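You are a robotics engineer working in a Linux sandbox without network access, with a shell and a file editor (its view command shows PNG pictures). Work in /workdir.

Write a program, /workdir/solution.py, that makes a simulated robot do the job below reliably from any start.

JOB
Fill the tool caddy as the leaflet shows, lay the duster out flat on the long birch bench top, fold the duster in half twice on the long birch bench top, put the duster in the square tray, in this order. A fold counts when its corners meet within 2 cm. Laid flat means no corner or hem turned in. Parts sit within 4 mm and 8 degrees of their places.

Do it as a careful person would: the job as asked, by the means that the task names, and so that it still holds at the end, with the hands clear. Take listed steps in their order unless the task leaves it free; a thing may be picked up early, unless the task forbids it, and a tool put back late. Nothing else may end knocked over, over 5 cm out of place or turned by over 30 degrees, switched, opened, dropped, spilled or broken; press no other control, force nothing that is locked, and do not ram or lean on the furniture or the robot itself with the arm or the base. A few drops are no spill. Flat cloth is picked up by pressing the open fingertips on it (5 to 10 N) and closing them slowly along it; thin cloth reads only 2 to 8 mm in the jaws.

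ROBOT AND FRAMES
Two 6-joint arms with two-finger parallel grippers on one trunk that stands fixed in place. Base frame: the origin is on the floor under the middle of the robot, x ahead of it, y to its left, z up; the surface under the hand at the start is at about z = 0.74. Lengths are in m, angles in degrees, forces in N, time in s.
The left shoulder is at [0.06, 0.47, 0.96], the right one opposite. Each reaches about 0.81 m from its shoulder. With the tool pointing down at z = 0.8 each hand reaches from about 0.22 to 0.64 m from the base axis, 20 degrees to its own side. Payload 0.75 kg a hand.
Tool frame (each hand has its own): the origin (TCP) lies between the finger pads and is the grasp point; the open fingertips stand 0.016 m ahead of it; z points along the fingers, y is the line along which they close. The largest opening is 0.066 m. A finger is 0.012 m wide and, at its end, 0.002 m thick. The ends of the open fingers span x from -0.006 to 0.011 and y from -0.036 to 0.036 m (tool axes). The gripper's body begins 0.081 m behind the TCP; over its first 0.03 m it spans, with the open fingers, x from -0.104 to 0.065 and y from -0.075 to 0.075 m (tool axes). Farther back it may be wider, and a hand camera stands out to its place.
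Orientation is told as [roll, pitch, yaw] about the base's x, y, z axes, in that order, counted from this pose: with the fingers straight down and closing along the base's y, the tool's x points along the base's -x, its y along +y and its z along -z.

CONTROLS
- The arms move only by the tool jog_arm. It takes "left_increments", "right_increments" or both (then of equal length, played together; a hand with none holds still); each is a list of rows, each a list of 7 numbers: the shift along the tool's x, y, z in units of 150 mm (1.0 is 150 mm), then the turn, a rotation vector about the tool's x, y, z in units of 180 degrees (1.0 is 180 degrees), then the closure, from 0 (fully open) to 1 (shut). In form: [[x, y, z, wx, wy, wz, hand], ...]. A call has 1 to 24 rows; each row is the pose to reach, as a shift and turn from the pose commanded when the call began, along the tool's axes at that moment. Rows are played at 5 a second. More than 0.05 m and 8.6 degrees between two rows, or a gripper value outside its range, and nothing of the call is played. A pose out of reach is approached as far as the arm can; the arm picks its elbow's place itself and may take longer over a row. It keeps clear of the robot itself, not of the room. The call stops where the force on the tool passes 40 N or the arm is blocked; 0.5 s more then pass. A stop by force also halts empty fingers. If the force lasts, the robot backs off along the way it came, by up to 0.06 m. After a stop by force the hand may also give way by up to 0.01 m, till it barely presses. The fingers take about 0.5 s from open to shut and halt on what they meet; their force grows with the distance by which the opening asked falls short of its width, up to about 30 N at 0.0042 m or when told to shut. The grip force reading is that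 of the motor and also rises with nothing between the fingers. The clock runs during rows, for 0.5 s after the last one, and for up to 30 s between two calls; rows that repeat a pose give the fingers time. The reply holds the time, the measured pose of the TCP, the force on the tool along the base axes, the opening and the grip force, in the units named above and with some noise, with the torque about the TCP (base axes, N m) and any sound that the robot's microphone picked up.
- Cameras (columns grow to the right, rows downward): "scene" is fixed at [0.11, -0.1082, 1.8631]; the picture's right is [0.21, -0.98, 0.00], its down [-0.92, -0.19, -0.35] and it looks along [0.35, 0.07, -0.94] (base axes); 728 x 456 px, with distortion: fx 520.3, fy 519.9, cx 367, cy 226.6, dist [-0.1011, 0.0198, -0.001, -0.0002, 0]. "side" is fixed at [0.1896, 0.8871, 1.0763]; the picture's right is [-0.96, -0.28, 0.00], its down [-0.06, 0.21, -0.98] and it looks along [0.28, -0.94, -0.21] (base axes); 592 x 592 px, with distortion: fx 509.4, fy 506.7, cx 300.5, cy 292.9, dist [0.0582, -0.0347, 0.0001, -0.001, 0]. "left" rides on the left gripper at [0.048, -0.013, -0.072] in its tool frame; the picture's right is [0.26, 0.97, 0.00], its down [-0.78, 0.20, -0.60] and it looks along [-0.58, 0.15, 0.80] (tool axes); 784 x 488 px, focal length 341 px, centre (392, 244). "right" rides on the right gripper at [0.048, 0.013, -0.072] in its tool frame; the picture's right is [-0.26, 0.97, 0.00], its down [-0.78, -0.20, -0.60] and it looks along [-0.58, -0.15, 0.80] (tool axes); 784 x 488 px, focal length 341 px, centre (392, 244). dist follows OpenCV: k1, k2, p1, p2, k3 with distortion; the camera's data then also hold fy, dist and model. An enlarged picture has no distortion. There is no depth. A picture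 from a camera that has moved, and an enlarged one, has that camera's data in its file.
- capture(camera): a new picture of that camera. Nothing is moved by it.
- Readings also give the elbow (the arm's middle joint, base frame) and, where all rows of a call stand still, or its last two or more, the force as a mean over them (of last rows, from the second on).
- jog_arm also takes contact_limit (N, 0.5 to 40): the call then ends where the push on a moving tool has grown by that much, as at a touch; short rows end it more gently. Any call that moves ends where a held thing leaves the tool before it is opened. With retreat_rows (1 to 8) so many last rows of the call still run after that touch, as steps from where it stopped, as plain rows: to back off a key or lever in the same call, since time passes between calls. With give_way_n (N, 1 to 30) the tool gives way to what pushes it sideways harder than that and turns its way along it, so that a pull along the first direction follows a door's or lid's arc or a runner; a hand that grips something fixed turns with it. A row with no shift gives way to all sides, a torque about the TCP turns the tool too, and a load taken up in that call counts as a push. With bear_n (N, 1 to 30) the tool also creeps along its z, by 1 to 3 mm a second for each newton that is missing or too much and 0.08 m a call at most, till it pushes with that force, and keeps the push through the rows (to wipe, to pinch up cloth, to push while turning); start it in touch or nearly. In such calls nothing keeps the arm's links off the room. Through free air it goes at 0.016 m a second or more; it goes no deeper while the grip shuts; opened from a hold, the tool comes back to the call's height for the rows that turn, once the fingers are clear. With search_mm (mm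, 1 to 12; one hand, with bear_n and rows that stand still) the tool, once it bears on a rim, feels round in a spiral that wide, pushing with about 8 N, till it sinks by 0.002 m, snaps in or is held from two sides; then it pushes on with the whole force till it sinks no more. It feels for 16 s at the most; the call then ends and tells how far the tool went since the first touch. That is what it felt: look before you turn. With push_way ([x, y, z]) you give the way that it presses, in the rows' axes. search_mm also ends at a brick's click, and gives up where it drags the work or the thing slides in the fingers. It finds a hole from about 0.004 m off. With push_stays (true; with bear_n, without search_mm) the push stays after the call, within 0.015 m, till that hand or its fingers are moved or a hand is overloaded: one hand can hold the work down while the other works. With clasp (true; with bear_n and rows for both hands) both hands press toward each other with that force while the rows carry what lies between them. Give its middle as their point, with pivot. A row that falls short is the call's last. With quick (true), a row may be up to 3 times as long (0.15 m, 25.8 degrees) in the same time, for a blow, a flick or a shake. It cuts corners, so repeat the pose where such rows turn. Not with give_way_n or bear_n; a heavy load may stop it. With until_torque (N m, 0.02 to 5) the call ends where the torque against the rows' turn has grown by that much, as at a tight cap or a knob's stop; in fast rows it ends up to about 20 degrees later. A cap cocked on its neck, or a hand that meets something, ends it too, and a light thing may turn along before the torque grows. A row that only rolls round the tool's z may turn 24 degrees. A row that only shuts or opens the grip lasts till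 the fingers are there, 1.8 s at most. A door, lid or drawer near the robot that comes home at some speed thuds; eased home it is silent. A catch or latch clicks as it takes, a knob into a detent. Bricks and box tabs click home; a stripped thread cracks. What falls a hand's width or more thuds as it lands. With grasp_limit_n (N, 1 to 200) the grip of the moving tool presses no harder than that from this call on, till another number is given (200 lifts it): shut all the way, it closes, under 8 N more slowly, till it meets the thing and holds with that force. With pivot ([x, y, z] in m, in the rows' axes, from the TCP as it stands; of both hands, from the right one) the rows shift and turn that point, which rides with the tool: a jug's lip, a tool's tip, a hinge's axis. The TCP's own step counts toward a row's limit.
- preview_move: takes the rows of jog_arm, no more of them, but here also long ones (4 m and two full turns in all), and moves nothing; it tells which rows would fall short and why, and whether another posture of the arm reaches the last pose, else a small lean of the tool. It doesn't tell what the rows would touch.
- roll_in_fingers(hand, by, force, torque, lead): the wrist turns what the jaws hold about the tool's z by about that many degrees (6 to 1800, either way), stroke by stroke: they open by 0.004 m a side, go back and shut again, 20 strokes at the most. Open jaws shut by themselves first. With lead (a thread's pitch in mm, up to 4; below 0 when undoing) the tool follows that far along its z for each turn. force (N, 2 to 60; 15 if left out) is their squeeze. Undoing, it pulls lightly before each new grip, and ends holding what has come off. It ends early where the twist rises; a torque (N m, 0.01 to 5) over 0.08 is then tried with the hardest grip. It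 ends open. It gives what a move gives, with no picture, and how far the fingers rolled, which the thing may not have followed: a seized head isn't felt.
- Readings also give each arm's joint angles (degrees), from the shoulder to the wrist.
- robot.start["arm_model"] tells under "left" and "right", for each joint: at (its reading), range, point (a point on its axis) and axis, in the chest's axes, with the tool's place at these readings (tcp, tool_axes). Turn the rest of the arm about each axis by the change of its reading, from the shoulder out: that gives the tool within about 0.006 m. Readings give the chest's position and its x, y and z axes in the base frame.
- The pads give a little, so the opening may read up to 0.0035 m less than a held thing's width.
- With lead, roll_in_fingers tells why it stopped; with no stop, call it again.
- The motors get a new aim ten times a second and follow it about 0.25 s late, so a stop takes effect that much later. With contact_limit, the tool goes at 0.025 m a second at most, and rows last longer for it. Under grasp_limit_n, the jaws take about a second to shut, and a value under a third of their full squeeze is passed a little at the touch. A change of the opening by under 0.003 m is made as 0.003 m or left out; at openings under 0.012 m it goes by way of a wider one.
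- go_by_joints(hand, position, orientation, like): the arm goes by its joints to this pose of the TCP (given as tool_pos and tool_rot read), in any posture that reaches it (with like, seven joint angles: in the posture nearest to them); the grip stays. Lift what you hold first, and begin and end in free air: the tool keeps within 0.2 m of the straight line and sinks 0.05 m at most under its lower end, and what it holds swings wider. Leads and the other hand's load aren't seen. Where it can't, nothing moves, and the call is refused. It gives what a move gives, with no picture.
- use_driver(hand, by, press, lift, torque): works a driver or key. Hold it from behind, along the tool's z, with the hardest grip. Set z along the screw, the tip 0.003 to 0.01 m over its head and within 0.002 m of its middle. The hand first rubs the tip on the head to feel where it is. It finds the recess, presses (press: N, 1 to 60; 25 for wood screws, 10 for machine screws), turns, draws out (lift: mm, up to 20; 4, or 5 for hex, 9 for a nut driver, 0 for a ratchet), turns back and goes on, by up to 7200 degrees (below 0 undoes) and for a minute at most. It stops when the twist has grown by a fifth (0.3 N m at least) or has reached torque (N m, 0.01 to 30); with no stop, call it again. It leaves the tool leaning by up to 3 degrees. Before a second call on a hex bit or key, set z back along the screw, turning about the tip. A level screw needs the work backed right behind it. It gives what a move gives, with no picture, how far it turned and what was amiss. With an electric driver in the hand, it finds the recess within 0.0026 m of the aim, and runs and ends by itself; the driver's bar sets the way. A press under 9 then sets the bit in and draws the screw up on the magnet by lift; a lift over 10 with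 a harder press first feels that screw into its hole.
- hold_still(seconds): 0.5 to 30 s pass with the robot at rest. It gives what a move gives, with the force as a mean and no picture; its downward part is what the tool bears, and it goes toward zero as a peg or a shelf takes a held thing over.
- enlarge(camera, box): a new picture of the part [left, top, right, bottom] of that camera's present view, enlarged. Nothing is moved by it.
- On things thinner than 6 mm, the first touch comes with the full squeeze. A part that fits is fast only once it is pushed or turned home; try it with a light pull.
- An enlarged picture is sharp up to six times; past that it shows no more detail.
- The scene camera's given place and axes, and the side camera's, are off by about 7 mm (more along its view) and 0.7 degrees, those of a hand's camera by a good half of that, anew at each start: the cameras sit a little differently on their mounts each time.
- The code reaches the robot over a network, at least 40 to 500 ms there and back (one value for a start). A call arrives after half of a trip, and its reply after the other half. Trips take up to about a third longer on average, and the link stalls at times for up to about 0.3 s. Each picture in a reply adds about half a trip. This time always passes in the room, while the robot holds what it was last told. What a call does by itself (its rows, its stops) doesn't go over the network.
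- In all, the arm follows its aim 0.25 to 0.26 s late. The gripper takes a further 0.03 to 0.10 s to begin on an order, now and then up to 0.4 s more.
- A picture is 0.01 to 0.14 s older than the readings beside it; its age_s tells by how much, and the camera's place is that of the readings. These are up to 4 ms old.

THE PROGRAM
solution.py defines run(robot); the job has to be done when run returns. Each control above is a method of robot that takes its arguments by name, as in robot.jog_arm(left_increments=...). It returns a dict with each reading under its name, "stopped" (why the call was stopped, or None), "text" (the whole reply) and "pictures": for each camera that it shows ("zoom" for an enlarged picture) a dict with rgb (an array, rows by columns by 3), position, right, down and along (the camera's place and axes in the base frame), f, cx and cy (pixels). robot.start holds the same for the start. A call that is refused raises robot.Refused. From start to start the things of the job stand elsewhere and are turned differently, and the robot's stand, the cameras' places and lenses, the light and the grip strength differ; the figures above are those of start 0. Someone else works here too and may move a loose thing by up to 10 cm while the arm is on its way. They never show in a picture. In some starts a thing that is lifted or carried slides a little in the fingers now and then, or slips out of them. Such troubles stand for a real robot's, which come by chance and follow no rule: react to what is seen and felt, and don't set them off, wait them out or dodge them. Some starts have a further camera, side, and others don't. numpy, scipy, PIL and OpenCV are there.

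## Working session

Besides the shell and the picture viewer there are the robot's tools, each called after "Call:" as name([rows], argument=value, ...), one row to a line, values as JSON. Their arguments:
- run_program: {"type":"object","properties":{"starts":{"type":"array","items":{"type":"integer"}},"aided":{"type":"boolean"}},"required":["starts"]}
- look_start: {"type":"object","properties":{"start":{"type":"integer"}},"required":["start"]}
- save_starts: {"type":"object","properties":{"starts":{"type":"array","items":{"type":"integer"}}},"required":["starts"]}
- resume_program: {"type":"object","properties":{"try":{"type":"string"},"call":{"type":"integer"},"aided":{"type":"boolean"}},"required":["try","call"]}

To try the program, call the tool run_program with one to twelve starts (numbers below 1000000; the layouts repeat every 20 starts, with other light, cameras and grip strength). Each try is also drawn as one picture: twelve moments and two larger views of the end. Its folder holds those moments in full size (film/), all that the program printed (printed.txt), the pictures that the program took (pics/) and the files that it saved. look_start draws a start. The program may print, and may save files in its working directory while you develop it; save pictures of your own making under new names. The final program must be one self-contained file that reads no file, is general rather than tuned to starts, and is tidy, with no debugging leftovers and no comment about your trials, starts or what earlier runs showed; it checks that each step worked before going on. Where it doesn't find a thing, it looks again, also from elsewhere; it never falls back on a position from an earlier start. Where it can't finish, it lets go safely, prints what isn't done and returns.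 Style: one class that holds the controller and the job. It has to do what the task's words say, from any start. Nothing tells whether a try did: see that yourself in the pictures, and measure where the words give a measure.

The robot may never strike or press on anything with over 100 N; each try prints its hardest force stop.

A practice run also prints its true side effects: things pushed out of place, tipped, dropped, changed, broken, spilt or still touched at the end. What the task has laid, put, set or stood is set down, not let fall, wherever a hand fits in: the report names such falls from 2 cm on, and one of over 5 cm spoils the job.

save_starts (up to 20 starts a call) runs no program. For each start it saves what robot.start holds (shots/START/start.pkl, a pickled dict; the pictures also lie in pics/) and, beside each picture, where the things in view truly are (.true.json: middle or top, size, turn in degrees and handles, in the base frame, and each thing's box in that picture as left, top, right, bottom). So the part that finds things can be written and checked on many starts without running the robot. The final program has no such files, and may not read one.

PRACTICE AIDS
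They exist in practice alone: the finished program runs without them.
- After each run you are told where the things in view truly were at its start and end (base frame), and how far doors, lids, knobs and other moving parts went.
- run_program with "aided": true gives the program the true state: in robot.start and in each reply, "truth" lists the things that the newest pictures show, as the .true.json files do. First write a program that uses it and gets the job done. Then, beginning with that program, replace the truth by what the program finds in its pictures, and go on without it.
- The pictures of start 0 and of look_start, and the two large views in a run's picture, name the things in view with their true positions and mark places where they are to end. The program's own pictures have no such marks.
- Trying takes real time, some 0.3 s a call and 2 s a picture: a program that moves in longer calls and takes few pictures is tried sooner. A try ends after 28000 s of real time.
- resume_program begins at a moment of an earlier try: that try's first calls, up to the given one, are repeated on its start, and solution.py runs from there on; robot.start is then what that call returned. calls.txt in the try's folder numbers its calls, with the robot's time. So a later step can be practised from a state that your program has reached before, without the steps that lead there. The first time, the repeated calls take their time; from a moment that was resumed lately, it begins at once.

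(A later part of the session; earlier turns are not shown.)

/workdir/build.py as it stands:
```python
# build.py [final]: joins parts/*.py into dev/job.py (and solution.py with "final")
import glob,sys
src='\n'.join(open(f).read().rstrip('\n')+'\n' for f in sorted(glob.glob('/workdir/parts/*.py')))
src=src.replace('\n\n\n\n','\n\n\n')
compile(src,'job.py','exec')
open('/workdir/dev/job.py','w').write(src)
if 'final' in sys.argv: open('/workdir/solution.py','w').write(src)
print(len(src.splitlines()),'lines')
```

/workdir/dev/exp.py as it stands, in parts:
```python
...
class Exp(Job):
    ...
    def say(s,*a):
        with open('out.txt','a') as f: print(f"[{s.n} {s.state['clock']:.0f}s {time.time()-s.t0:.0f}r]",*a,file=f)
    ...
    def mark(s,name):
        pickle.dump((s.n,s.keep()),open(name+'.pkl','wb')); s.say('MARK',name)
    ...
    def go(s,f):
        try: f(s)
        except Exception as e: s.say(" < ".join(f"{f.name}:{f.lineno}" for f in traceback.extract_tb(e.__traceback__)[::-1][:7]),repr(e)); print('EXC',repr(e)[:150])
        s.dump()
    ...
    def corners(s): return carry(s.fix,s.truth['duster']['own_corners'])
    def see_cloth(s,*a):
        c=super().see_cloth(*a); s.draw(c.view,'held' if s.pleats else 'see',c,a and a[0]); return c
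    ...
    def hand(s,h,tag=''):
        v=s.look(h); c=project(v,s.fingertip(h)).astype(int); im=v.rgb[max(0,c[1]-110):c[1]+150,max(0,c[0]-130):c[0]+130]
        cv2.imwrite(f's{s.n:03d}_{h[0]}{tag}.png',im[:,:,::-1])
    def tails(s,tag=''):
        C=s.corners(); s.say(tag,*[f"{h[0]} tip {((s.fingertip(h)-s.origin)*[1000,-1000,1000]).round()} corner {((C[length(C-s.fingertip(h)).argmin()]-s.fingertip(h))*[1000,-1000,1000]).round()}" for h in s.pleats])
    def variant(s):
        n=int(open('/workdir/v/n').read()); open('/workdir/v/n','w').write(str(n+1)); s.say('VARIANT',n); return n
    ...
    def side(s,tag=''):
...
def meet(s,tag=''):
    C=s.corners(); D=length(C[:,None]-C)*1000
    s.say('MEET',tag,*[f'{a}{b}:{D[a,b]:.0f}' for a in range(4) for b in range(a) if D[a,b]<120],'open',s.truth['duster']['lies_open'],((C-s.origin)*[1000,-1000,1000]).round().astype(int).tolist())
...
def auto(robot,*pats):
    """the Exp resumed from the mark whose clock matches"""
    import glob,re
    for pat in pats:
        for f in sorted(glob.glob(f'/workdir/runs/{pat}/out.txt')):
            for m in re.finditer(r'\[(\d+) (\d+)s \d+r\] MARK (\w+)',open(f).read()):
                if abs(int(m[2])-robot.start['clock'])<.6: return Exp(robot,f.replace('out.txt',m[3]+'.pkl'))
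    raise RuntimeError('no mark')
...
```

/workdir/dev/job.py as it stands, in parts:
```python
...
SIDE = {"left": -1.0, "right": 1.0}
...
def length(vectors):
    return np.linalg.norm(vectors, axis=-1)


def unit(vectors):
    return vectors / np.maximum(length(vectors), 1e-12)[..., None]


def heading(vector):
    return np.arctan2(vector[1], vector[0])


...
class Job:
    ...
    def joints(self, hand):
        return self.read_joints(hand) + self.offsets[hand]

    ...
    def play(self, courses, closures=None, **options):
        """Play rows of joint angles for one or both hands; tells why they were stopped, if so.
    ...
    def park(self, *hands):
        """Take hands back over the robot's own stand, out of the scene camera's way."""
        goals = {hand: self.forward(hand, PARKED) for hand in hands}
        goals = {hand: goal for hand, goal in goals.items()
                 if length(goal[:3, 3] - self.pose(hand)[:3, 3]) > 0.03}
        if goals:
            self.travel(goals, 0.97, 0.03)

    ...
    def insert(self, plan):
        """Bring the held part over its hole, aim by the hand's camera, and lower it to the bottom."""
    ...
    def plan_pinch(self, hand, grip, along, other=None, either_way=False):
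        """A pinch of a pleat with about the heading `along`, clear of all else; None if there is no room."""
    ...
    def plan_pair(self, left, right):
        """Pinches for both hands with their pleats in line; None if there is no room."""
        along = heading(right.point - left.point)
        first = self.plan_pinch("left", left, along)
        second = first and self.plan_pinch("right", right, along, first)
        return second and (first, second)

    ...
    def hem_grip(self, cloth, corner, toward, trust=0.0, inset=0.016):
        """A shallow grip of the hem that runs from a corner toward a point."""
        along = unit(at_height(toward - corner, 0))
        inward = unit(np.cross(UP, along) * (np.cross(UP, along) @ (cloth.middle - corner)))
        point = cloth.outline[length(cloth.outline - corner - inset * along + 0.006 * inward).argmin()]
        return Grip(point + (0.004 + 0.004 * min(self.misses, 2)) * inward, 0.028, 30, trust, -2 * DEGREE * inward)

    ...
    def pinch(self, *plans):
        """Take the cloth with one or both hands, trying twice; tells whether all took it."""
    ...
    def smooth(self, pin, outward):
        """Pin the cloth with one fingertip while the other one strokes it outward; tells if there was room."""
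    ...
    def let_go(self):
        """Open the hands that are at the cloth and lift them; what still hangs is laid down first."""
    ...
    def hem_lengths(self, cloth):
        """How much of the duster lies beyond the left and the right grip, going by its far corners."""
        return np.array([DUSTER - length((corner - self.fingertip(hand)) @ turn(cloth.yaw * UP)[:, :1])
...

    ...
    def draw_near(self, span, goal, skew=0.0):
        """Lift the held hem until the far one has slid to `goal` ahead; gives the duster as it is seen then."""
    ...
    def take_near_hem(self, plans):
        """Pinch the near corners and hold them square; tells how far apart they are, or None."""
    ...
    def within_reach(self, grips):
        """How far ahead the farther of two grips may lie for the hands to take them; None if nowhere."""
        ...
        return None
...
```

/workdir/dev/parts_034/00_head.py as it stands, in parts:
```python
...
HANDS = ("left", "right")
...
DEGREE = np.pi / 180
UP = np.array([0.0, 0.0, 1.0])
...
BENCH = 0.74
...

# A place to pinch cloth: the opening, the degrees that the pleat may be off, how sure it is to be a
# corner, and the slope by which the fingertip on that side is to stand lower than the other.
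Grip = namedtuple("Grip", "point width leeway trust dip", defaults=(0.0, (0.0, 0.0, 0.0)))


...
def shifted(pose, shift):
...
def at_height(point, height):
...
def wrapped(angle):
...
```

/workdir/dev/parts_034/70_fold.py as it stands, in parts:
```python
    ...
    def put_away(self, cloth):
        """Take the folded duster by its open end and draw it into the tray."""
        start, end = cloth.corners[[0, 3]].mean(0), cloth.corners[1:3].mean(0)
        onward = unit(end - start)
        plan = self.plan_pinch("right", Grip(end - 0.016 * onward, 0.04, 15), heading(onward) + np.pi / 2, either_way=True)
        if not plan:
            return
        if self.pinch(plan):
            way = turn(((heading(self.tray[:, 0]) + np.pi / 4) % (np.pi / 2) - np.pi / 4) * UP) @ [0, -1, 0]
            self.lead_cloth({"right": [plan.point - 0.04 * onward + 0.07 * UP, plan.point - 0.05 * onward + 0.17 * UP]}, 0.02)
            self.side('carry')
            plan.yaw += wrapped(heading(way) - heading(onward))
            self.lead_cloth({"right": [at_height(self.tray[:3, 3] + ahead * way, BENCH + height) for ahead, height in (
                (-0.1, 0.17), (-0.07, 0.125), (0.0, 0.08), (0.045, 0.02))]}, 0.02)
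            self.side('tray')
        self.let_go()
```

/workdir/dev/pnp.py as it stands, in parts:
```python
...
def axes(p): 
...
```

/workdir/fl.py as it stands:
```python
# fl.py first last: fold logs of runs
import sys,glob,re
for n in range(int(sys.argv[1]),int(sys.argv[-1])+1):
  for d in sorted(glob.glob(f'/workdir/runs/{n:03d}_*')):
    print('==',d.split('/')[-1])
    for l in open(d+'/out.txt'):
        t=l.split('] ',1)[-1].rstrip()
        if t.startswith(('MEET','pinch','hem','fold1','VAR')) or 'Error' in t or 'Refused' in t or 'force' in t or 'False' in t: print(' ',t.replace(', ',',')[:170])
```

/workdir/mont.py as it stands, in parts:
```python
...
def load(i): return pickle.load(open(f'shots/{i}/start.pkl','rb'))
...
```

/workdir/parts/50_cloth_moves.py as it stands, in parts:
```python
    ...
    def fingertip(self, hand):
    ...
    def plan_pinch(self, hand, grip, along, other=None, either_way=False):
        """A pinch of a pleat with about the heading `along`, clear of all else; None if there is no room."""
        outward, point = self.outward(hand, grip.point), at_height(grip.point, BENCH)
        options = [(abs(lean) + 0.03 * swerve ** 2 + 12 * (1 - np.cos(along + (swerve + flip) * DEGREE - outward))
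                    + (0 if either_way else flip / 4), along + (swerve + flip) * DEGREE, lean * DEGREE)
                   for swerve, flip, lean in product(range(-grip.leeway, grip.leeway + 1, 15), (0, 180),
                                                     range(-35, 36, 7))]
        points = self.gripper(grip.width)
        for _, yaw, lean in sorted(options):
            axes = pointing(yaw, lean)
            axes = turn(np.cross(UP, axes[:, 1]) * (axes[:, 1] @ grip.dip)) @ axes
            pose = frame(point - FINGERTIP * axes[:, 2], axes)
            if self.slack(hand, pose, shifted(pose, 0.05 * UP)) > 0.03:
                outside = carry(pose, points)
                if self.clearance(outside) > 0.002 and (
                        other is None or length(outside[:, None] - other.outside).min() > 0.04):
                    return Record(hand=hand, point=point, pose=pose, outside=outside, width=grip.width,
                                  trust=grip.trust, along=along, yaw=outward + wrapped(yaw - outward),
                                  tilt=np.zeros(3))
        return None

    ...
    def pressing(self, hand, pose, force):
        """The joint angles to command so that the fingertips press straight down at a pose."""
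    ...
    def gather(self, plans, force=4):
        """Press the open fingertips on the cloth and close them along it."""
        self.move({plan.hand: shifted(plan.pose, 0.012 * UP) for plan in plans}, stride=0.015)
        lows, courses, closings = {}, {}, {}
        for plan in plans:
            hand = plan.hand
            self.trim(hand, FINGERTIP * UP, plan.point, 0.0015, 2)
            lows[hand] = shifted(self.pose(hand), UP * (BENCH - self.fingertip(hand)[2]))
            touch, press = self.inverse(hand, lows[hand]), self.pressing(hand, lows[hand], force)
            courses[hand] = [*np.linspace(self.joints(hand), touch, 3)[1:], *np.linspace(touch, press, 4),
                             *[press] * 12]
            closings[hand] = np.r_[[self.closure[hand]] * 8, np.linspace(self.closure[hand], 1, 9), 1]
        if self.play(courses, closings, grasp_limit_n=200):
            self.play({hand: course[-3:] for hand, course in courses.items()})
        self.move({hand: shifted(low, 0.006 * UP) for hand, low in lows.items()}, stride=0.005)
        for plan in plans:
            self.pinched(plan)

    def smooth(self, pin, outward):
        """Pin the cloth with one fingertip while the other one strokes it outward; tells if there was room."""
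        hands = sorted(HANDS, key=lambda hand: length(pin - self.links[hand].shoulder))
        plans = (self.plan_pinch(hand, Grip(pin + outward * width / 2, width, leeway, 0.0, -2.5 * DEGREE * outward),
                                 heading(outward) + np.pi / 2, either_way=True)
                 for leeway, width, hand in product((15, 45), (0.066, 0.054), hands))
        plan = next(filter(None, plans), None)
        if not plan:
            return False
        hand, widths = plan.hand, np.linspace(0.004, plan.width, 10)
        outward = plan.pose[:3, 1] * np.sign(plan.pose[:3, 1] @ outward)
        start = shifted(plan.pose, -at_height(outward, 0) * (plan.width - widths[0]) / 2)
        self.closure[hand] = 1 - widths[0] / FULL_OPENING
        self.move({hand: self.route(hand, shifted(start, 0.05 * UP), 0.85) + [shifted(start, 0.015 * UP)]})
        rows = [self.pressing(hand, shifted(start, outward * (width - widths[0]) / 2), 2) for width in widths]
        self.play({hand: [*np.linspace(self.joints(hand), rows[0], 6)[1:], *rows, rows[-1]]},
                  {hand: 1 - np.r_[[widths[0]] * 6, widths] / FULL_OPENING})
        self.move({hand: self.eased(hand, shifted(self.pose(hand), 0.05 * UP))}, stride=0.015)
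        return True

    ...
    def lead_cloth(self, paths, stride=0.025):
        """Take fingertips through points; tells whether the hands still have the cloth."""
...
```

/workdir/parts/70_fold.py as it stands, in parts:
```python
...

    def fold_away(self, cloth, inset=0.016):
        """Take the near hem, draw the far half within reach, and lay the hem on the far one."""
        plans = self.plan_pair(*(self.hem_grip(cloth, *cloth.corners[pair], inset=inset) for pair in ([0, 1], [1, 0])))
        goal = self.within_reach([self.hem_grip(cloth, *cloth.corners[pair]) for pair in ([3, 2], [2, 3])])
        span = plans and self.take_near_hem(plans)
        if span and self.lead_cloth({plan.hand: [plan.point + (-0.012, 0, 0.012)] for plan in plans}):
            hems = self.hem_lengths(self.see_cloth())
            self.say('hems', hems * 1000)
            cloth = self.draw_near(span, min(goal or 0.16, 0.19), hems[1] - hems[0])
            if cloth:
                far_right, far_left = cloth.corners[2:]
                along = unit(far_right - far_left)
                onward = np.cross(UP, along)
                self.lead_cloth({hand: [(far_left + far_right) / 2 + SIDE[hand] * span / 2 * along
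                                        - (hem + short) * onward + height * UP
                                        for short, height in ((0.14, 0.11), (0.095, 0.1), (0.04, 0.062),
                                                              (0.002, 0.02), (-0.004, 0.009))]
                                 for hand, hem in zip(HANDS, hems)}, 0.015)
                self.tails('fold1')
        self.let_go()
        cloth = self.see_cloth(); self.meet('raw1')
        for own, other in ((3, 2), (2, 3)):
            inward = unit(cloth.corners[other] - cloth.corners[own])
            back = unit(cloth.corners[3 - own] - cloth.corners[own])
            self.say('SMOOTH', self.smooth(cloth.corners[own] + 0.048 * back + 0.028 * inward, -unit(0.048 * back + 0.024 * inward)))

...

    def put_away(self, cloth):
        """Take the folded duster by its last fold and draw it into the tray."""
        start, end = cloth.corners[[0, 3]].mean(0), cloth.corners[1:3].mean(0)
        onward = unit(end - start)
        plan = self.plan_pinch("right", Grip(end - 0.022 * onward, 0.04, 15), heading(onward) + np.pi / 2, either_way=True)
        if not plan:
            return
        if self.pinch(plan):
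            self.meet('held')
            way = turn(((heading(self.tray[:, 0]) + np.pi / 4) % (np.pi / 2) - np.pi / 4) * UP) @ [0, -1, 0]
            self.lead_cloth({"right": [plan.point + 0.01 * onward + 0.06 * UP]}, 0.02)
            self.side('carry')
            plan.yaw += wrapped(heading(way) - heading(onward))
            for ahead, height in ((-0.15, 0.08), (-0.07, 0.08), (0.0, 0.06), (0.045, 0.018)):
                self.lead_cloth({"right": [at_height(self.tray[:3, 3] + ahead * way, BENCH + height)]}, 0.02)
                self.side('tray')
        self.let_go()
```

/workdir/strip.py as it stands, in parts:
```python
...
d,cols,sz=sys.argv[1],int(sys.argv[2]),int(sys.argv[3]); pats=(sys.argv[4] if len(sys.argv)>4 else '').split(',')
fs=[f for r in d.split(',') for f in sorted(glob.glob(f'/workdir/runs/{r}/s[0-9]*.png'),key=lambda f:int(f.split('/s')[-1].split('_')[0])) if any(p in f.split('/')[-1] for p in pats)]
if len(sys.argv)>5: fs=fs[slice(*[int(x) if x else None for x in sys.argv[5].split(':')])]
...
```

```bash
cd /workdir && cat > w.py <<'E'
import sys,pickle,glob
for pat in sys.argv[1:]:
  for d in sorted(glob.glob(f'/workdir/runs/{pat}')):
    log,_,_=pickle.load(open(d+'/log.pkl','rb')); o=[]; last=None
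    for c,kw,r in log:
        if 'right_gripper_width' in r:
            g=kw.get('right_increments',[[0]])[-1][-1]; w=r['right_gripper_width']*1000
            if g==1: o.append(f"{w:.1f}/{r['right_finger_force']:.0f}")
            elif o and o[-1]!='|' and 'right_increments' in kw: o.append('|')
    print(d.split('/')[-1],*o)
E
python w.py 035* 036* 037*; python tips.py 037_start13 168 198 141 | cut -c1-200
```

```text
035_start0 11.6/1 2.4/5 1.8/3 1.8/3 1.8/3 1.8/4 1.8/3 1.8/3 1.8/2 1.8/3 2.0/4 | 8.8/26 6.4/19 1.6/30 1.6/29 1.6/30 1.8/30 | 4.4/8 3.4/4 2.8/3 2.8/3 2.8/4 2.8/3 3.0/3 |
036_start0 11.4/10 8.8/30 1.8/10 1.8/10 1.8/10 1.8/9 1.8/10 | 6.0/4 5.6/4 5.6/3 2.6/30 2.6/30 2.6/30 2.6/30 | 8.6/30 7.8/28 8.0/28 8.0/29 8.0/28 8.0/28 8.0/28 |
037_start13 3.0/14 1.8/10 1.8/9 1.8/9 1.8/10 1.8/9 | 4.3/12 4.0/12 4.0/11 4.0/11 4.0/11 4.0/11 4.0/10 | 5.5/7 5.0/5 1.8/33 1.8/33 1.8/33 1.8/33 1.8/33 |
168 jog_ 21 l[-190. -193.  278.] w66.0 r[119. 272.  48.] w34.0  [[190, 287, 4], [190, 286, 1], [195, -4, 1], [182, 7, 10]]
169 jog_ 6 l[-190. -193.  278.] w66.0 r[121. 273.  12.] w34.0  [[190, 287, 4], [190, 286, 1], [195, -4, 1], [182, 7, 10]]
170 jog_ 18 l[-190. -193.  278.] w66.0 r[123. 270.   3.] w4.3  [[189, 294, 13], [186, 293, 1], [194, -1, 1], [181, 9, 10]]
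171 jog_ 1 l[-190. -193.  278.] w66.0 r[121. 272.   3.] w4.0  [[188, 295, 13], [185, 294, 1], [193, -1, 1], [181, 10, 10]]
172 jog_ 1 l[-190. -193.  278.] w66.0 r[115. 290.   5.] w4.0  [[183, 314, 10], [180, 313, 1], [194, 18, 1], [181, 29, 10]]
174 jog_ 16 l[-191. -194.  278.] w66.0 r[120. 165.  96.] w4.0  [[192, 168, 90], [173, 180, 69], [194, 19, 1], [181, 29, 10]]
175 jog_ 7 l[-191. -194.  278.] w66.0 r[124. 115.  85.] w4.0  [[196, 111, 76], [179, 133, 62], [194, 19, 1], [182, 29, 10]]
176 jog_ 7 l[-191. -194.  278.] w66.0 r[126.  72.  52.] w4.0  [[195, 78, 63], [180, 96, 47], [194, 19, 1], [182, 29, 10]]
177 jog_ 6 l[-191. -194.  278.] w66.0 r[126.  47.  14.] w4.0  [[190, 64, 35], [179, 76, 12], [195, 18, 1], [181, 27, 10]]
178 jog_ 3 l[-191. -194.  278.] w66.0 r[125.  46.  12.] w24.0  [[198, 23, 22], [191, 39, 27], [194, 19, 1], [181, 27, 10]]
179 jog_ 5 l[-191. -194.  278.] w66.0 r[124.  47.  78.] w24.0  [[199, 17, 14], [193, 30, 21], [195, 19, 1], [184, 24, 6]]
180 jog_ 24 l[-191. -194.  278.] w66.0 r[-190.  256.  283.] w24.0  [[199, 17, 14], [193, 30, 21], [195, 19, 1], [184, 24, 6]]
182 jog_ 22 l[-191. -194.  278.] w66.0 r[115.  67.   9.] w4.0  [[199, 17, 14], [193, 30, 21], [195, 19, 1], [184, 24, 6]]
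183 jog_ 16 l[-191. -194.  278.] w66.0 r[126.  37.   5.] w65.8  [[212, 17, 5], [207, 30, 17], [206, 21, 1], [196, 26, 3]]
184 jog_ 7 l[-191. -194.  278.] w66.0 r[127.  32.  67.] w65.5  [[211, 18, 5], [206, 30, 17], [205, 21, 1], [195, 26, 3]]
185 jog_ 23 l[ 30. -36. 161.] w4.7 r[128.  31.  69.] w65.5  [[211, 18, 5], [206, 30, 17], [205, 21, 1], [195, 26, 3]]
186 jog_ 21 l[ 30. -35. 161.] w4.7 r[128.  30.  69.] w65.5  [[211, 18, 5], [206, 30, 17], [205, 21, 1], [195, 26, 3]]
187 jog_ 7 l[ 30. -38. 210.] w66.0 r[128.  30.  70.] w65.5  [[211, 18, 5], [206, 30, 17], [205, 21, 1], [195, 26, 3]]
188 jog_ 22 l[-191. -188.  282.] w66.0 r[-192.  257.  282.] w65.5  [[211, 18, 5], [206, 30, 17], [205, 21, 1], [195, 26, 3]]
190 jog_ 22 l[-191. -189.  281.] w66.0 r[120. 137.  46.] w39.5  [[211, 18, 5], [206, 30, 17], [205, 21, 1], [195, 26, 3]]
191 jog_ 6 l[-192. -189.  281.] w66.0 r[123. 141.  13.] w39.5  [[211, 17, 5], [206, 30, 17], [205, 21, 1], [195, 26, 3]]
192 jog_ 1 l[-192. -189.  281.] w66.0 r[123. 141.  12.] w39.5  [[211, 18, 5], [206, 30, 17], [205, 21, 1], [195, 26, 3]]
193 jog_ 1 l[-192. -189.  281.] w66.0 r[125. 143.  12.] w39.5  [[211, 18, 5], [206, 30, 17], [205, 21, 1], [195, 26, 3]]
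194 jog_ 18 l[-192. -190.  281.] w66.0 r[127. 141.   4.] w5.5  [[207, 27, 13], [202, 46, 18], [204, 22, 1], [193, 29, 8]]
195 jog_ 1 l[-192. -190.  281.] w66.0 r[126. 142.   4.] w5.0  [[207, 29, 13], [200, 48, 17], [204, 23, 1], [193, 30, 8]]
196 jog_ 6 l[-192. -190.  281.] w66.0 r[120. 155.  61.] w1.8  [[188, 43, 11], [185, 78, 17], [201, 38, 1], [188, 45, 9]]
197 jog_ 10 l[-192. -190.  281.] w66.0 r[118. 293.  82.] w1.8  [[158, 184, 9], [165, 222, 15], [170, 177, 1], [160, 186, 8]]
198 jog_ 7 l[-192. -190.  281.] w66.0 r[126. 373.  81.] w1.8  [[148, 243, 6], [167, 280, 18], [164, 234, 1], [155, 245, 9]]
```

```bash
cd /workdir && python - <<'E'
p='parts/00_head.py'; s=open(p).read()
s=s.replace('''# A place to pinch cloth: the opening, the degrees that the pleat may be off, how sure it is to be a
# corner, and the slope by which the fingertip on that side is to stand lower than the other.
Grip = namedtuple("Grip", "point width leeway trust dip", defaults=(0.0, (0.0, 0.0, 0.0)))''',
'''# A place to pinch cloth: the opening, the degrees that the pleat may be off, how sure it is to be a
# corner, the slope by which the fingertip on that side is to stand lower than the other, and the way
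# toward the fingertip that is to stand still while the jaws close.
Grip = namedtuple("Grip", "point width leeway trust dip still", defaults=(0.0, np.zeros(3), np.zeros(3)))''')
open(p,'w').write(s)
p='parts/50_cloth_moves.py'; s=open(p).read()
s=s.replace('''                    return Record(hand=hand, point=point, pose=pose, outside=outside, width=grip.width,
                                  trust=grip.trust, along=along, yaw=outward + wrapped(yaw - outward),
                                  tilt=np.zeros(3))''','''                    return Record(hand=hand, point=point, pose=pose, outside=outside, width=grip.width,
                                  trust=grip.trust, along=along, yaw=outward + wrapped(yaw - outward),
                                  sweep=at_height(axes[:, 1], 0) * (axes[:, 1] @ grip.still) * grip.width / 2,
                                  tilt=np.zeros(3))''')
s=s.replace('''            courses[hand] = [*np.linspace(self.joints(hand), touch, 3)[1:], *np.linspace(touch, press, 4),
                             *[press] * 12]
            closings[hand] = np.r_[[self.closure[hand]] * 8, np.linspace(self.closure[hand], 1, 9), 1]
        if self.play(courses, closings, grasp_limit_n=200):''','''            lows[hand] = shifted(lows[hand], plan.sweep)
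            swept = self.pressing(hand, lows[hand], force)
            courses[hand] = [*np.linspace(self.joints(hand), touch, 3)[1:], *np.linspace(touch, press, 4), press,
                             *np.linspace(press, swept, 9), swept, swept]
            closings[hand] = np.r_[[self.closure[hand]] * 8, np.linspace(self.closure[hand], 1, 9), 1]
        if self.play(courses, closings, grasp_limit_n=getattr(self,'squeeze',200)):''')
s=s.replace('''        hand, widths = plan.hand, np.linspace(0.004, plan.width, 10)
''','''        hand, widths = plan.hand, np.linspace(0.004, plan.width, 10)
        self.park(*set(HANDS) - {hand})
''')
open(p,'w').write(s)
p='parts/70_fold.py'; s=open(p).read()
s=s.replace('''    def put_away(self, cloth):''','''    def put_away(self, cloth, lip=0.006, width=0.044, dip=3, still=1):''')
s=s.replace('''Grip(end - 0.022 * onward, 0.04, 15)''','''Grip(end + (lip - width / 2) * onward, width, 15, 0.0, dip * DEGREE * onward, -still * onward)''')
s=s.replace('''            self.lead_cloth({"right": [plan.point + 0.01 * onward + 0.06 * UP]}, 0.02)
            self.side('carry')''','''            self.hand('right','held')
            self.lead_cloth({"right": [self.fingertip("right") + 0.01 * onward + 0.055 * UP]}, 0.02)
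            self.hand('right','carry'); self.meet('lifted')''')
s=s.replace('''            for ahead, height in ((-0.15, 0.08), (-0.07, 0.08), (0.0, 0.06), (0.045, 0.018)):
                self.lead_cloth({"right": [at_height(self.tray[:3, 3] + ahead * way, BENCH + height)]}, 0.02)
                self.side('tray')''','''            self.lead_cloth({"right": [at_height(self.tray[:3, 3] + ahead * way, BENCH + height) for ahead, height in (
                (-0.15, 0.07), (-0.07, 0.07), (0.0, 0.055), (0.04, 0.018))]}, 0.02)''')
open(p,'w').write(s)
E
python build.py; echo 0 > v/n
cat > solution.py <<'E'
import sys; sys.path.insert(0,'/workdir/dev')
from exp import *
def main(s):
    v=s.variant()
    c=s.see_cloth()
    s.squeeze=[25,25,200][v]
    s.say('PUT'); s.put_away(c,**[dict(),dict(width=.056),dict(width=.056,still=.5,dip=5)][v]); c=s.see_cloth(s.tray[:3,3],.2); s.mark('end'); s.meet('end')
def run(robot): auto(robot,'037_*').go(main)
E
```

```text
1557 lines
```

Call:
resume_program(try="runs/037_start13", call=191, aided=true)

```text
start 13: the program crashed; ended at 547 s after 0 calls; force stops 0; side effects: none; picture: runs/039_start13/film.png
truly, at the start (base frame, m): parts tube middle [0.44, 0.104, 0.783], turned -70.0 degrees; parts tube middle [0.365, 0.061, 0.783], turned -9.0 degrees; parts tube middle [0.455, 0.221, 0.783], turned 105.0 degrees; parts tube middle [0.365, 0.106, 0.783], turned 90.0 degrees; gear oil dropper middle [0.34, 0.234, 0.789], turned 2.0 degrees; round pin punch middle [0.43, 0.18, 0.791], turned -90.0 degrees; duster middle [0.424, -0.133, 0.758], its own corners [[0.506, -0.075, 0.741], [0.517, -0.162, 0.748], [0.333, -0.16, 0.743], [0.399, -0.049, 0.741]], 27% lying open; long birch bench top top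 [0.67, -0.11, 0.74], turned -90.0 degrees; square tray top [0.425, -0.406, 0.744], turned -85.0 degrees; caddy board middle [0.45, 0.18, 0.744], turned -90.0 degrees; tool caddy middle [0.535, 0.18, 0.766], turned -90.0 degrees; square tray middle [0.425, -0.406, 0.752], turned -85.0 degrees
truly, at the end (base frame, m): parts tube middle [0.44, 0.104, 0.783], turned -70.0 degrees; parts tube middle [0.365, 0.061, 0.783], turned -9.0 degrees; parts tube middle [0.455, 0.221, 0.783], turned 105.0 degrees; parts tube middle [0.365, 0.106, 0.783], turned 90.0 degrees; gear oil dropper middle [0.34, 0.234, 0.789], turned 2.0 degrees; round pin punch middle [0.43, 0.18, 0.791], turned -90.0 degrees; duster middle [0.422, -0.056, 0.745], its own corners [[0.501, 0.013, 0.745], [0.496, 0.001, 0.757], [0.495, 0.01, 0.741], [0.485, 0.005, 0.743]], 26% lying open; long birch bench top top [0.67, -0.11, 0.74], turned -90.0 degrees; square tray top [0.425, -0.406, 0.744], turned -85.0 degrees
Traceback (most recent call last):
  File "solution.py", line 8, in run
    def run(robot): auto(robot,'037_*').go(main)
                    ~~~~^^^^^^^^^^^^^^^
  File "/workdir/dev/exp.py", line 126, in auto
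    raise RuntimeError('no mark')
RuntimeError: no mark
```

Call:
resume_program(try="runs/037_start13", call=191, aided=true)

```text
start 13: the program crashed; ended at 547 s after 0 calls; force stops 0; side effects: none; picture: runs/040_start13/film.png
truly, at the start (base frame, m): parts tube middle [0.44, 0.104, 0.783], turned -70.0 degrees; parts tube middle [0.365, 0.061, 0.783], turned -9.0 degrees; parts tube middle [0.455, 0.221, 0.783], turned 105.0 degrees; parts tube middle [0.365, 0.106, 0.783], turned 90.0 degrees; gear oil dropper middle [0.34, 0.234, 0.789], turned 2.0 degrees; round pin punch middle [0.43, 0.18, 0.791], turned -90.0 degrees; duster middle [0.424, -0.133, 0.758], its own corners [[0.506, -0.075, 0.741], [0.517, -0.162, 0.748], [0.333, -0.16, 0.743], [0.399, -0.049, 0.741]], 27% lying open; long birch bench top top [0.67, -0.11, 0.74], turned -90.0 degrees; square tray top [0.425, -0.406, 0.744], turned -85.0 degrees; caddy board middle [0.45, 0.18, 0.744], turned -90.0 degrees; tool caddy middle [0.535, 0.18, 0.766], turned -90.0 degrees; square tray middle [0.425, -0.406, 0.752], turned -85.0 degrees
truly, at the end (base frame, m): parts tube middle [0.44, 0.104, 0.783], turned -70.0 degrees; parts tube middle [0.365, 0.061, 0.783], turned -9.0 degrees; parts tube middle [0.455, 0.221, 0.783], turned 105.0 degrees; parts tube middle [0.365, 0.106, 0.783], turned 90.0 degrees; gear oil dropper middle [0.34, 0.234, 0.789], turned 2.0 degrees; round pin punch middle [0.43, 0.18, 0.791], turned -90.0 degrees; duster middle [0.422, -0.056, 0.745], its own corners [[0.501, 0.013, 0.745], [0.496, 0.001, 0.757], [0.495, 0.01, 0.741], [0.485, 0.005, 0.743]], 26% lying open; long birch bench top top [0.67, -0.11, 0.74], turned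 -90.0 degrees; square tray top [0.425, -0.406, 0.744], turned -85.0 degrees
Traceback (most recent call last):
  File "solution.py", line 8, in run
    def run(robot): auto(robot,'037_*').go(main)
                    ~~~~^^^^^^^^^^^^^^^
  File "/workdir/dev/exp.py", line 126, in auto
    raise RuntimeError('no mark')
RuntimeError: no mark
```

```bash
cd /workdir; python fl.py 39 40; python w.py 039* 040*; python strip.py 039_start13,040_start13 4 400 ""
```

```text
== 039_start13Traceback (most recent call last):
  File "/workdir/fl.py", line 6, in <module>
    for l in open(d+'/out.txt'):
             ~~~~^^^^^^^^^^^^^^
FileNotFoundError: [Errno 2] No such file or directory: '/workdir/runs/039_start13/out.txt'
Traceback (most recent call last):
  File "/workdir/w.py", line 4, in <module>
    log,_,_=pickle.load(open(d+'/log.pkl','rb')); o=[]; last=None
                        ~~~~^^^^^^^^^^^^^^^^^^^
FileNotFoundError: [Errno 2] No such file or directory: '/workdir/runs/039_start13/log.pkl'
Traceback (most recent call last):
  File "/workdir/strip.py", line 10, in <module>
    cv2.imwrite('/workdir/v/a.png',M)
    ~~~~~~~~~~~^^^^^^^^^^^^^^^^^^^^^^
cv2.error: OpenCV(4.12.0) /io/opencv/modules/imgcodecs/src/loadsave.cpp:1146: error: (-215:Assertion failed) !_img.empty() in function 'imwrite'
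```

View /workdir/v/a.png

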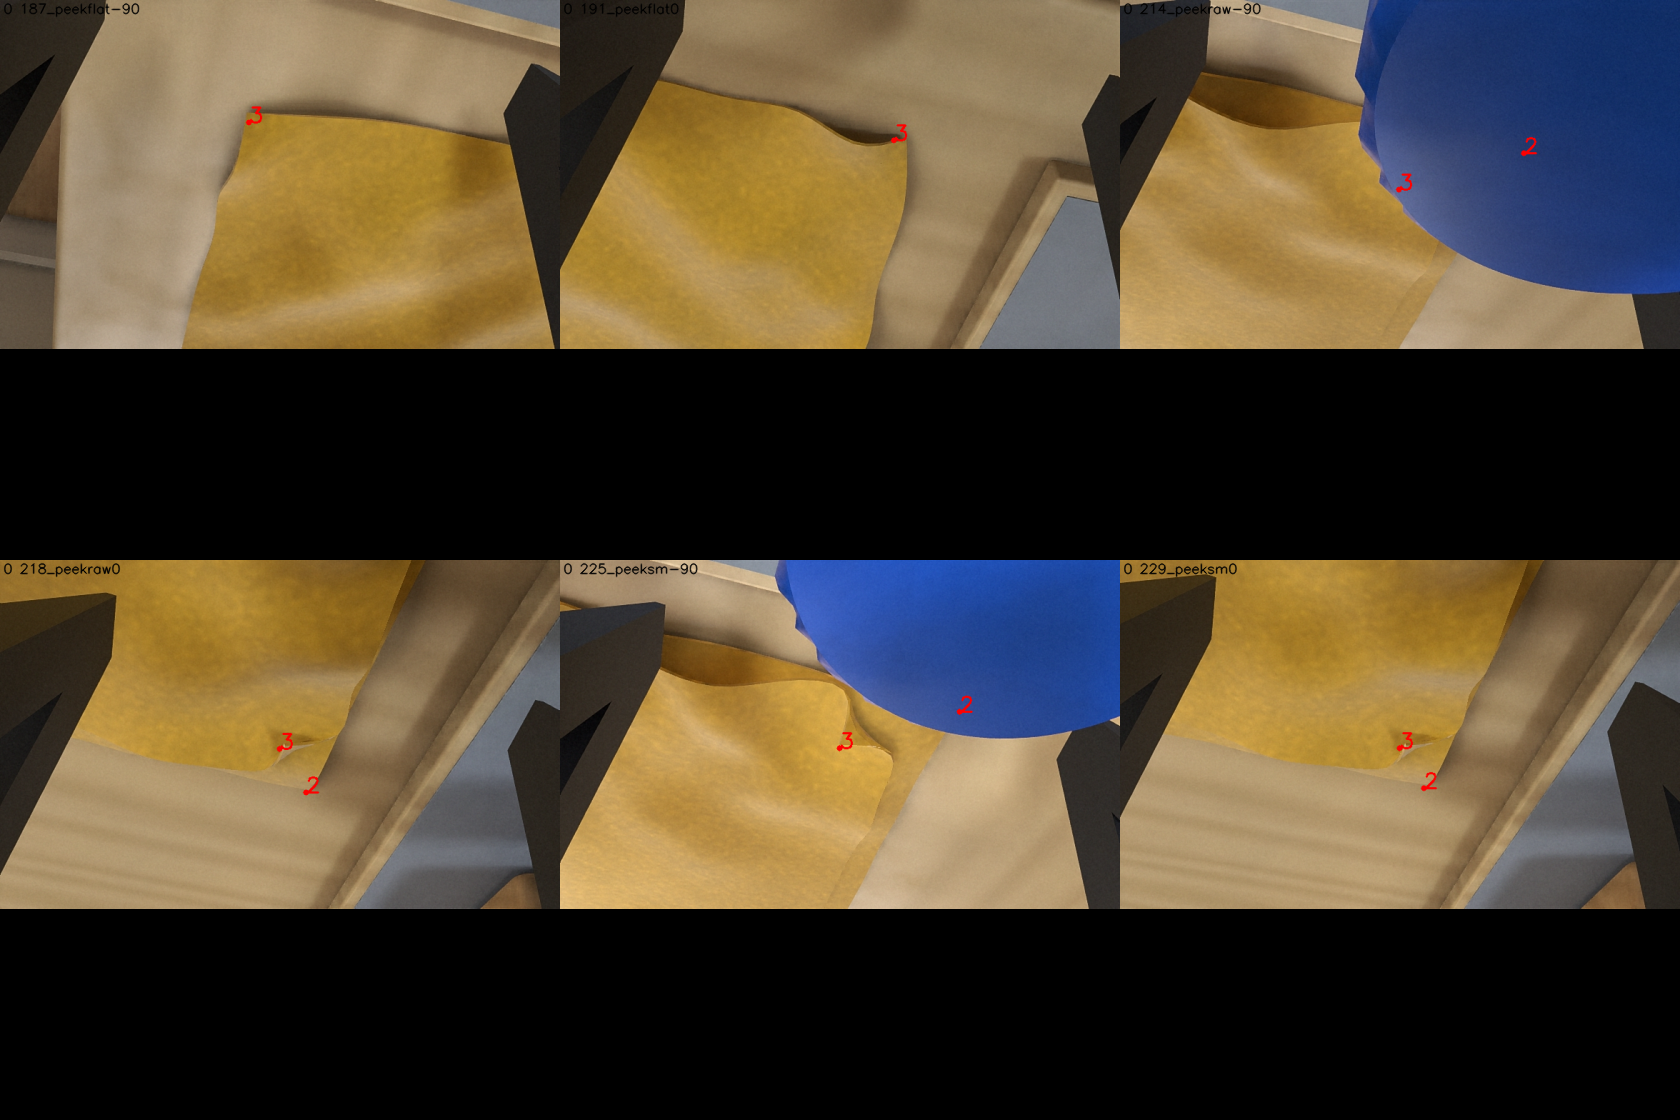

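```bash
cd /workdir && sed -i "s/robot.start\['clock'\])<.6/robot.start['clock'])<2.5/" dev/exp.py && sed -i 's/^fs=\[f for r/os.path.exists("\/workdir\/v\/a.png") and os.remove("\/workdir\/v\/a.png")\nfs=[f for r/' strip.py && echo 0 > v/n
```

```text
(no output)
```

Call:
resume_program(try="runs/037_start13", call=191, aided=true)

```text
start 13: the program ran to its end; ended at 581 s after 13 calls; force stops 0; side effects: none; picture: runs/041_start13/film.png
truly, at the start (base frame, m): parts tube middle [0.44, 0.104, 0.783], turned -70.0 degrees; parts tube middle [0.365, 0.061, 0.783], turned -9.0 degrees; parts tube middle [0.455, 0.221, 0.783], turned 105.0 degrees; parts tube middle [0.365, 0.106, 0.783], turned 90.0 degrees; gear oil dropper middle [0.34, 0.234, 0.789], turned 2.0 degrees; round pin punch middle [0.43, 0.18, 0.791], turned -90.0 degrees; duster middle [0.424, -0.133, 0.758], its own corners [[0.506, -0.075, 0.741], [0.517, -0.162, 0.748], [0.333, -0.16, 0.743], [0.399, -0.049, 0.741]], 27% lying open; long birch bench top top [0.67, -0.11, 0.74], turned -90.0 degrees; square tray top [0.425, -0.406, 0.744], turned -85.0 degrees; caddy board middle [0.45, 0.18, 0.744], turned -90.0 degrees; tool caddy middle [0.535, 0.18, 0.766], turned -90.0 degrees; square tray middle [0.425, -0.406, 0.752], turned -85.0 degrees
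truly, at the end (base frame, m): parts tube middle [0.44, 0.104, 0.783], turned -70.0 degrees; parts tube middle [0.365, 0.061, 0.783], turned -9.0 degrees; parts tube middle [0.455, 0.221, 0.783], turned 105.0 degrees; parts tube middle [0.365, 0.106, 0.783], turned 90.0 degrees; gear oil dropper middle [0.34, 0.234, 0.789], turned 2.0 degrees; round pin punch middle [0.43, 0.18, 0.791], turned -90.0 degrees; duster middle [0.419, -0.389, 0.749], its own corners [[0.476, -0.305, 0.757], [0.471, -0.322, 0.761], [0.478, -0.306, 0.745], [0.467, -0.311, 0.751]], 25% lying open; long birch bench top top [0.67, -0.11, 0.74], turned -90.0 degrees; square tray top [0.425, -0.406, 0.744], turned -85.0 degrees
```

```bash
cd /workdir; python fl.py 41; python w.py 041*; python strip.py 041_start13 4 400 ""
```

```text
== 041_start13
  VARIANT 0
  pinch right corner 3 142 lean 3/0 w 4.5
  MEET held 10:18 20:8 21:18 30:18 31:18 32:11 open 0.23 [[189,5,4],[187,17,17],[184,10,1],[175,15,3]]
  MEET lifted 10:19 20:9 21:20 30:17 31:17 32:11 open 0.19 [[189,30,8],[183,45,18],[185,34,1],[176,39,4]]
  MEET end 10:18 20:12 21:24 30:12 31:15 32:13 open 0.25 [[183,340,17],[178,356,21],[185,341,5],[174,345,11]]
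041_start13 5.5/28 4.5/25 2.7/19 3.0/19 |
```

View /workdir/v/a.png

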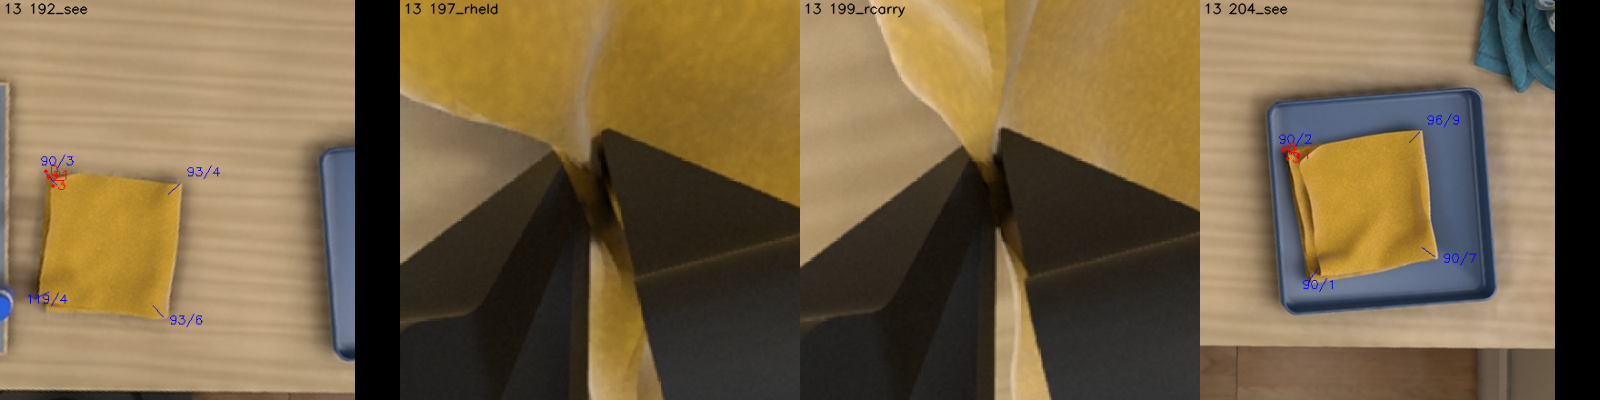

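```bash
cd /workdir && python - <<'E'
p='parts/70_fold.py'; s=open(p).read()
a=s.index("    def fold_away"); b=s.index("    def put_away")
s=s[:a]+'''    def edge_grip(self, cloth, corner, toward, inset, lip, width, dip=0):
        """A grip of the edge from a corner toward a point, with the outer fingertip `lip` beyond it."""
        along = unit(at_height(toward - corner, 0))
        inward = unit(np.cross(UP, along) * (np.cross(UP, along) @ (cloth.middle - corner)))
        point = cloth.outline[length(cloth.outline - corner - inset * along + 0.006 * inward).argmin()]
        return Grip(point + (width / 2 - lip) * inward, width, 15, 0.0, -dip * DEGREE * inward, inward)

    def fold_away(self, cloth, inset=0.04, lip=-0.003, width=0.028, dip=0):
        """Take the near hem, draw the far half within reach, and lay the hem on the far one."""
        plans = self.plan_pair(*(self.edge_grip(cloth, *cloth.corners[pair], inset, lip, width, dip) for pair in ([0, 1], [1, 0])))
        goal = self.within_reach([self.hem_grip(cloth, *cloth.corners[pair]) for pair in ([3, 2], [2, 3])])
        span = plans and self.take_near_hem(plans)
        if span and self.lead_cloth({plan.hand: [plan.point + (-0.002, 0, 0.012)] for plan in plans}):
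            hems = self.hem_lengths(self.see_cloth())
            self.say('hems', hems * 1000)
            cloth = self.draw_near(span, min(goal or 0.16, 0.19), hems[1] - hems[0])
            if cloth:
                far_right, far_left = cloth.corners[2:]
                along = unit(far_right - far_left)
                onward = np.cross(UP, along)
                self.lead_cloth({hand: [(far_left + far_right) / 2 + SIDE[hand] * span / 2 * along
                                        - (hem + short) * onward + height * UP
                                        for short, height in ((0.13, 0.105), (0.09, 0.095), (0.04, 0.062),
                                                              (0.002, 0.02), (-0.004, 0.009))]
                                 for hand, hem in zip(HANDS, hems)}, 0.015)
                self.tails('fold1')
        self.let_go()
        cloth = self.see_cloth(); self.meet('raw1')
        for own, other in ((3, 2), (2, 3)):
            inward = unit(cloth.corners[other] - cloth.corners[own])
            back = unit(cloth.corners[3 - own] - cloth.corners[own])
            self.say('SMOOTH', self.smooth(cloth.corners[own] + 0.056 * back + inset * inward, -back)); self.meet('s')
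            self.say('SMOOTH', self.smooth(cloth.corners[own] + 0.038 * back + 0.038 * inward, -unit(back + inward))); self.meet('s')

    def fold_across(self, cloth, inset=0.07, lip=-0.003, width=0.036, dip=0):
        """Take the middle of the strip's right end and lay it on the left end."""
        far_right, far_left = cloth.corners[2:]
        onward = unit(far_left - far_right)
        inward = np.cross(UP, onward)
        grip = self.edge_grip(cloth, far_right, cloth.corners[1], inset, lip, width, dip)
        plan = self.plan_pinch("right", grip, heading(onward) + np.pi / 2, either_way=True)
        if not plan:
            return
        if self.pinch(plan):
            self.meet('pinched')
            self.lead_cloth({"right": [plan.point + 0.012 * UP]})
            cloth = self.see_cloth()
            hem = length(far_left - far_right) - (cloth.corners[3] - self.fingertip("right")) @ onward
            self.say('hem', round(hem * 1000))
            end = cloth.corners[3] + inset * inward - (hem - 0.004) * onward
            self.lead_cloth({"right": [end - short * onward + height * UP for short, height in (
                (0.19, 0.04), (0.15, 0.085), (0.11, 0.095))]}, 0.015)
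            self.side('fold2')
            for short, height, tilt in ((0.07, 0.08, 20), (0.025, 0.05, 30), (0.0, 0.014, 30)):
                plan.tilt = tilt * DEGREE * np.cross(UP, onward)
                self.lead_cloth({"right": [end - short * onward + height * UP]}, 0.015)
            self.side('fold2')
        self.let_go()
        cloth = self.see_cloth(); self.meet('raw2')
        self.say('SMOOTH', self.smooth(cloth.corners[[0, 3]].mean(0) - 0.06 * onward, onward)); self.meet('s')
        self.say('SMOOTH', self.smooth(cloth.corners[3] - 0.04 * onward + 0.04 * inward, unit(onward - inward)))

'''+s[b:]
s=s.replace("self.hand('right','held')\n            ","").replace("self.hand('right','carry'); ","")
open(p,'w').write(s)
E
python build.py
cat > solution.py <<'E'
import sys; sys.path.insert(0,'/workdir/dev')
from exp import *
def main(s):
    s.sides=True; s.squeeze=25
    c=s.see_cloth()
    s.say('FOLDA'); s.fold_away(c); c=s.see_cloth(); s.mark('f1')
    s.say('FOLDB'); s.fold_across(c); c=s.see_cloth(); s.mark('f2'); s.meet('f2')
    s.say('PUT'); s.put_away(c); c=s.see_cloth(s.tray[:3,3],.2); s.mark('end'); s.meet('end')
def run(robot): auto(robot,'034_*').go(main)
E
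```

```text
1563 lines
```

Call:
resume_program(try="runs/034_start0", call=183, aided=true)

```text
start 0: the program ran to its end; ended at 621 s after 70 calls; force stops 0; side effects: none; picture: runs/042_start0/film.png
truly, at the start (base frame, m): parts tube middle [0.394, 0.044, 0.783], turned 16.0 degrees; parts tube middle [0.456, 0.061, 0.783], turned 40.0 degrees; parts tube middle [0.456, 0.205, 0.783], turned 17.0 degrees; parts tube middle [0.387, 0.169, 0.783], turned -112.0 degrees; gear oil dropper middle [0.342, 0.16, 0.789], turned -168.0 degrees; round pin punch middle [0.43, 0.13, 0.791], turned -90.0 degrees; duster middle [0.494, -0.188, 0.756], its own corners [[0.578, -0.139, 0.741], [0.59, -0.223, 0.748], [0.405, -0.196, 0.741], [0.432, -0.128, 0.741]], 27% lying open; long birch bench top top [0.67, -0.16, 0.74], turned -90.0 degrees; square tray top [0.413, -0.469, 0.744], turned -93.0 degrees; tool caddy middle [0.535, 0.13, 0.766], turned -90.0 degrees; caddy board middle [0.45, 0.13, 0.744], turned -90.0 degrees
truly, at the end (base frame, m): parts tube middle [0.393, 0.045, 0.783], turned 15.0 degrees; parts tube middle [0.456, 0.061, 0.783], turned 43.0 degrees; parts tube middle [0.456, 0.206, 0.783], turned 17.0 degrees; parts tube middle [0.387, 0.17, 0.783], turned -112.0 degrees; gear oil dropper middle [0.342, 0.161, 0.789], turned -168.0 degrees; round pin punch middle [0.43, 0.131, 0.791], turned -90.0 degrees; duster middle [0.407, -0.46, 0.751], its own corners [[0.419, -0.377, 0.751], [0.397, -0.495, 0.751], [0.47, -0.382, 0.745], [0.403, -0.401, 0.75]], 23% lying open; long birch bench top top [0.67, -0.16, 0.74], turned -90.0 degrees; square tray top [0.413, -0.469, 0.744], turned -93.0 degrees
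```

Call:
resume_program(try="runs/034_start13", call=141, aided=true)

```text
start 13: the program ran to its end; ended at 617 s after 70 calls; force stops 0; side effects: none; picture: runs/043_start13/film.png
truly, at the start (base frame, m): parts tube middle [0.44, 0.104, 0.783], turned -70.0 degrees; parts tube middle [0.365, 0.061, 0.783], turned -9.0 degrees; parts tube middle [0.455, 0.221, 0.783], turned 105.0 degrees; parts tube middle [0.365, 0.106, 0.783], turned 90.0 degrees; gear oil dropper middle [0.34, 0.234, 0.789], turned 2.0 degrees; round pin punch middle [0.43, 0.18, 0.791], turned -90.0 degrees; duster middle [0.424, -0.133, 0.758], its own corners [[0.506, -0.075, 0.741], [0.517, -0.162, 0.748], [0.333, -0.16, 0.743], [0.399, -0.049, 0.741]], 27% lying open; long birch bench top top [0.67, -0.11, 0.74], turned -90.0 degrees; square tray top [0.425, -0.406, 0.744], turned -85.0 degrees; caddy board middle [0.45, 0.18, 0.744], turned -90.0 degrees; tool caddy middle [0.535, 0.18, 0.766], turned -90.0 degrees; square tray middle [0.425, -0.406, 0.752], turned -85.0 degrees
truly, at the end (base frame, m): parts tube middle [0.439, 0.105, 0.783], turned -70.0 degrees; parts tube middle [0.401, -0.235, 0.753], turned -173.0 degrees; parts tube middle [0.455, 0.222, 0.783], turned 105.0 degrees; parts tube middle [0.364, 0.107, 0.783], turned 89.0 degrees; gear oil dropper middle [0.34, 0.235, 0.789], turned 2.0 degrees; round pin punch middle [0.43, 0.181, 0.791], turned -90.0 degrees; duster middle [0.42, -0.396, 0.749], its own corners [[0.492, -0.318, 0.75], [0.431, -0.426, 0.748], [0.482, -0.309, 0.745], [0.479, -0.329, 0.75]], 26% lying open; long birch bench top top [0.67, -0.11, 0.74], turned -90.0 degrees; square tray top [0.425,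 -0.406, 0.744], turned -85.0 degrees
```

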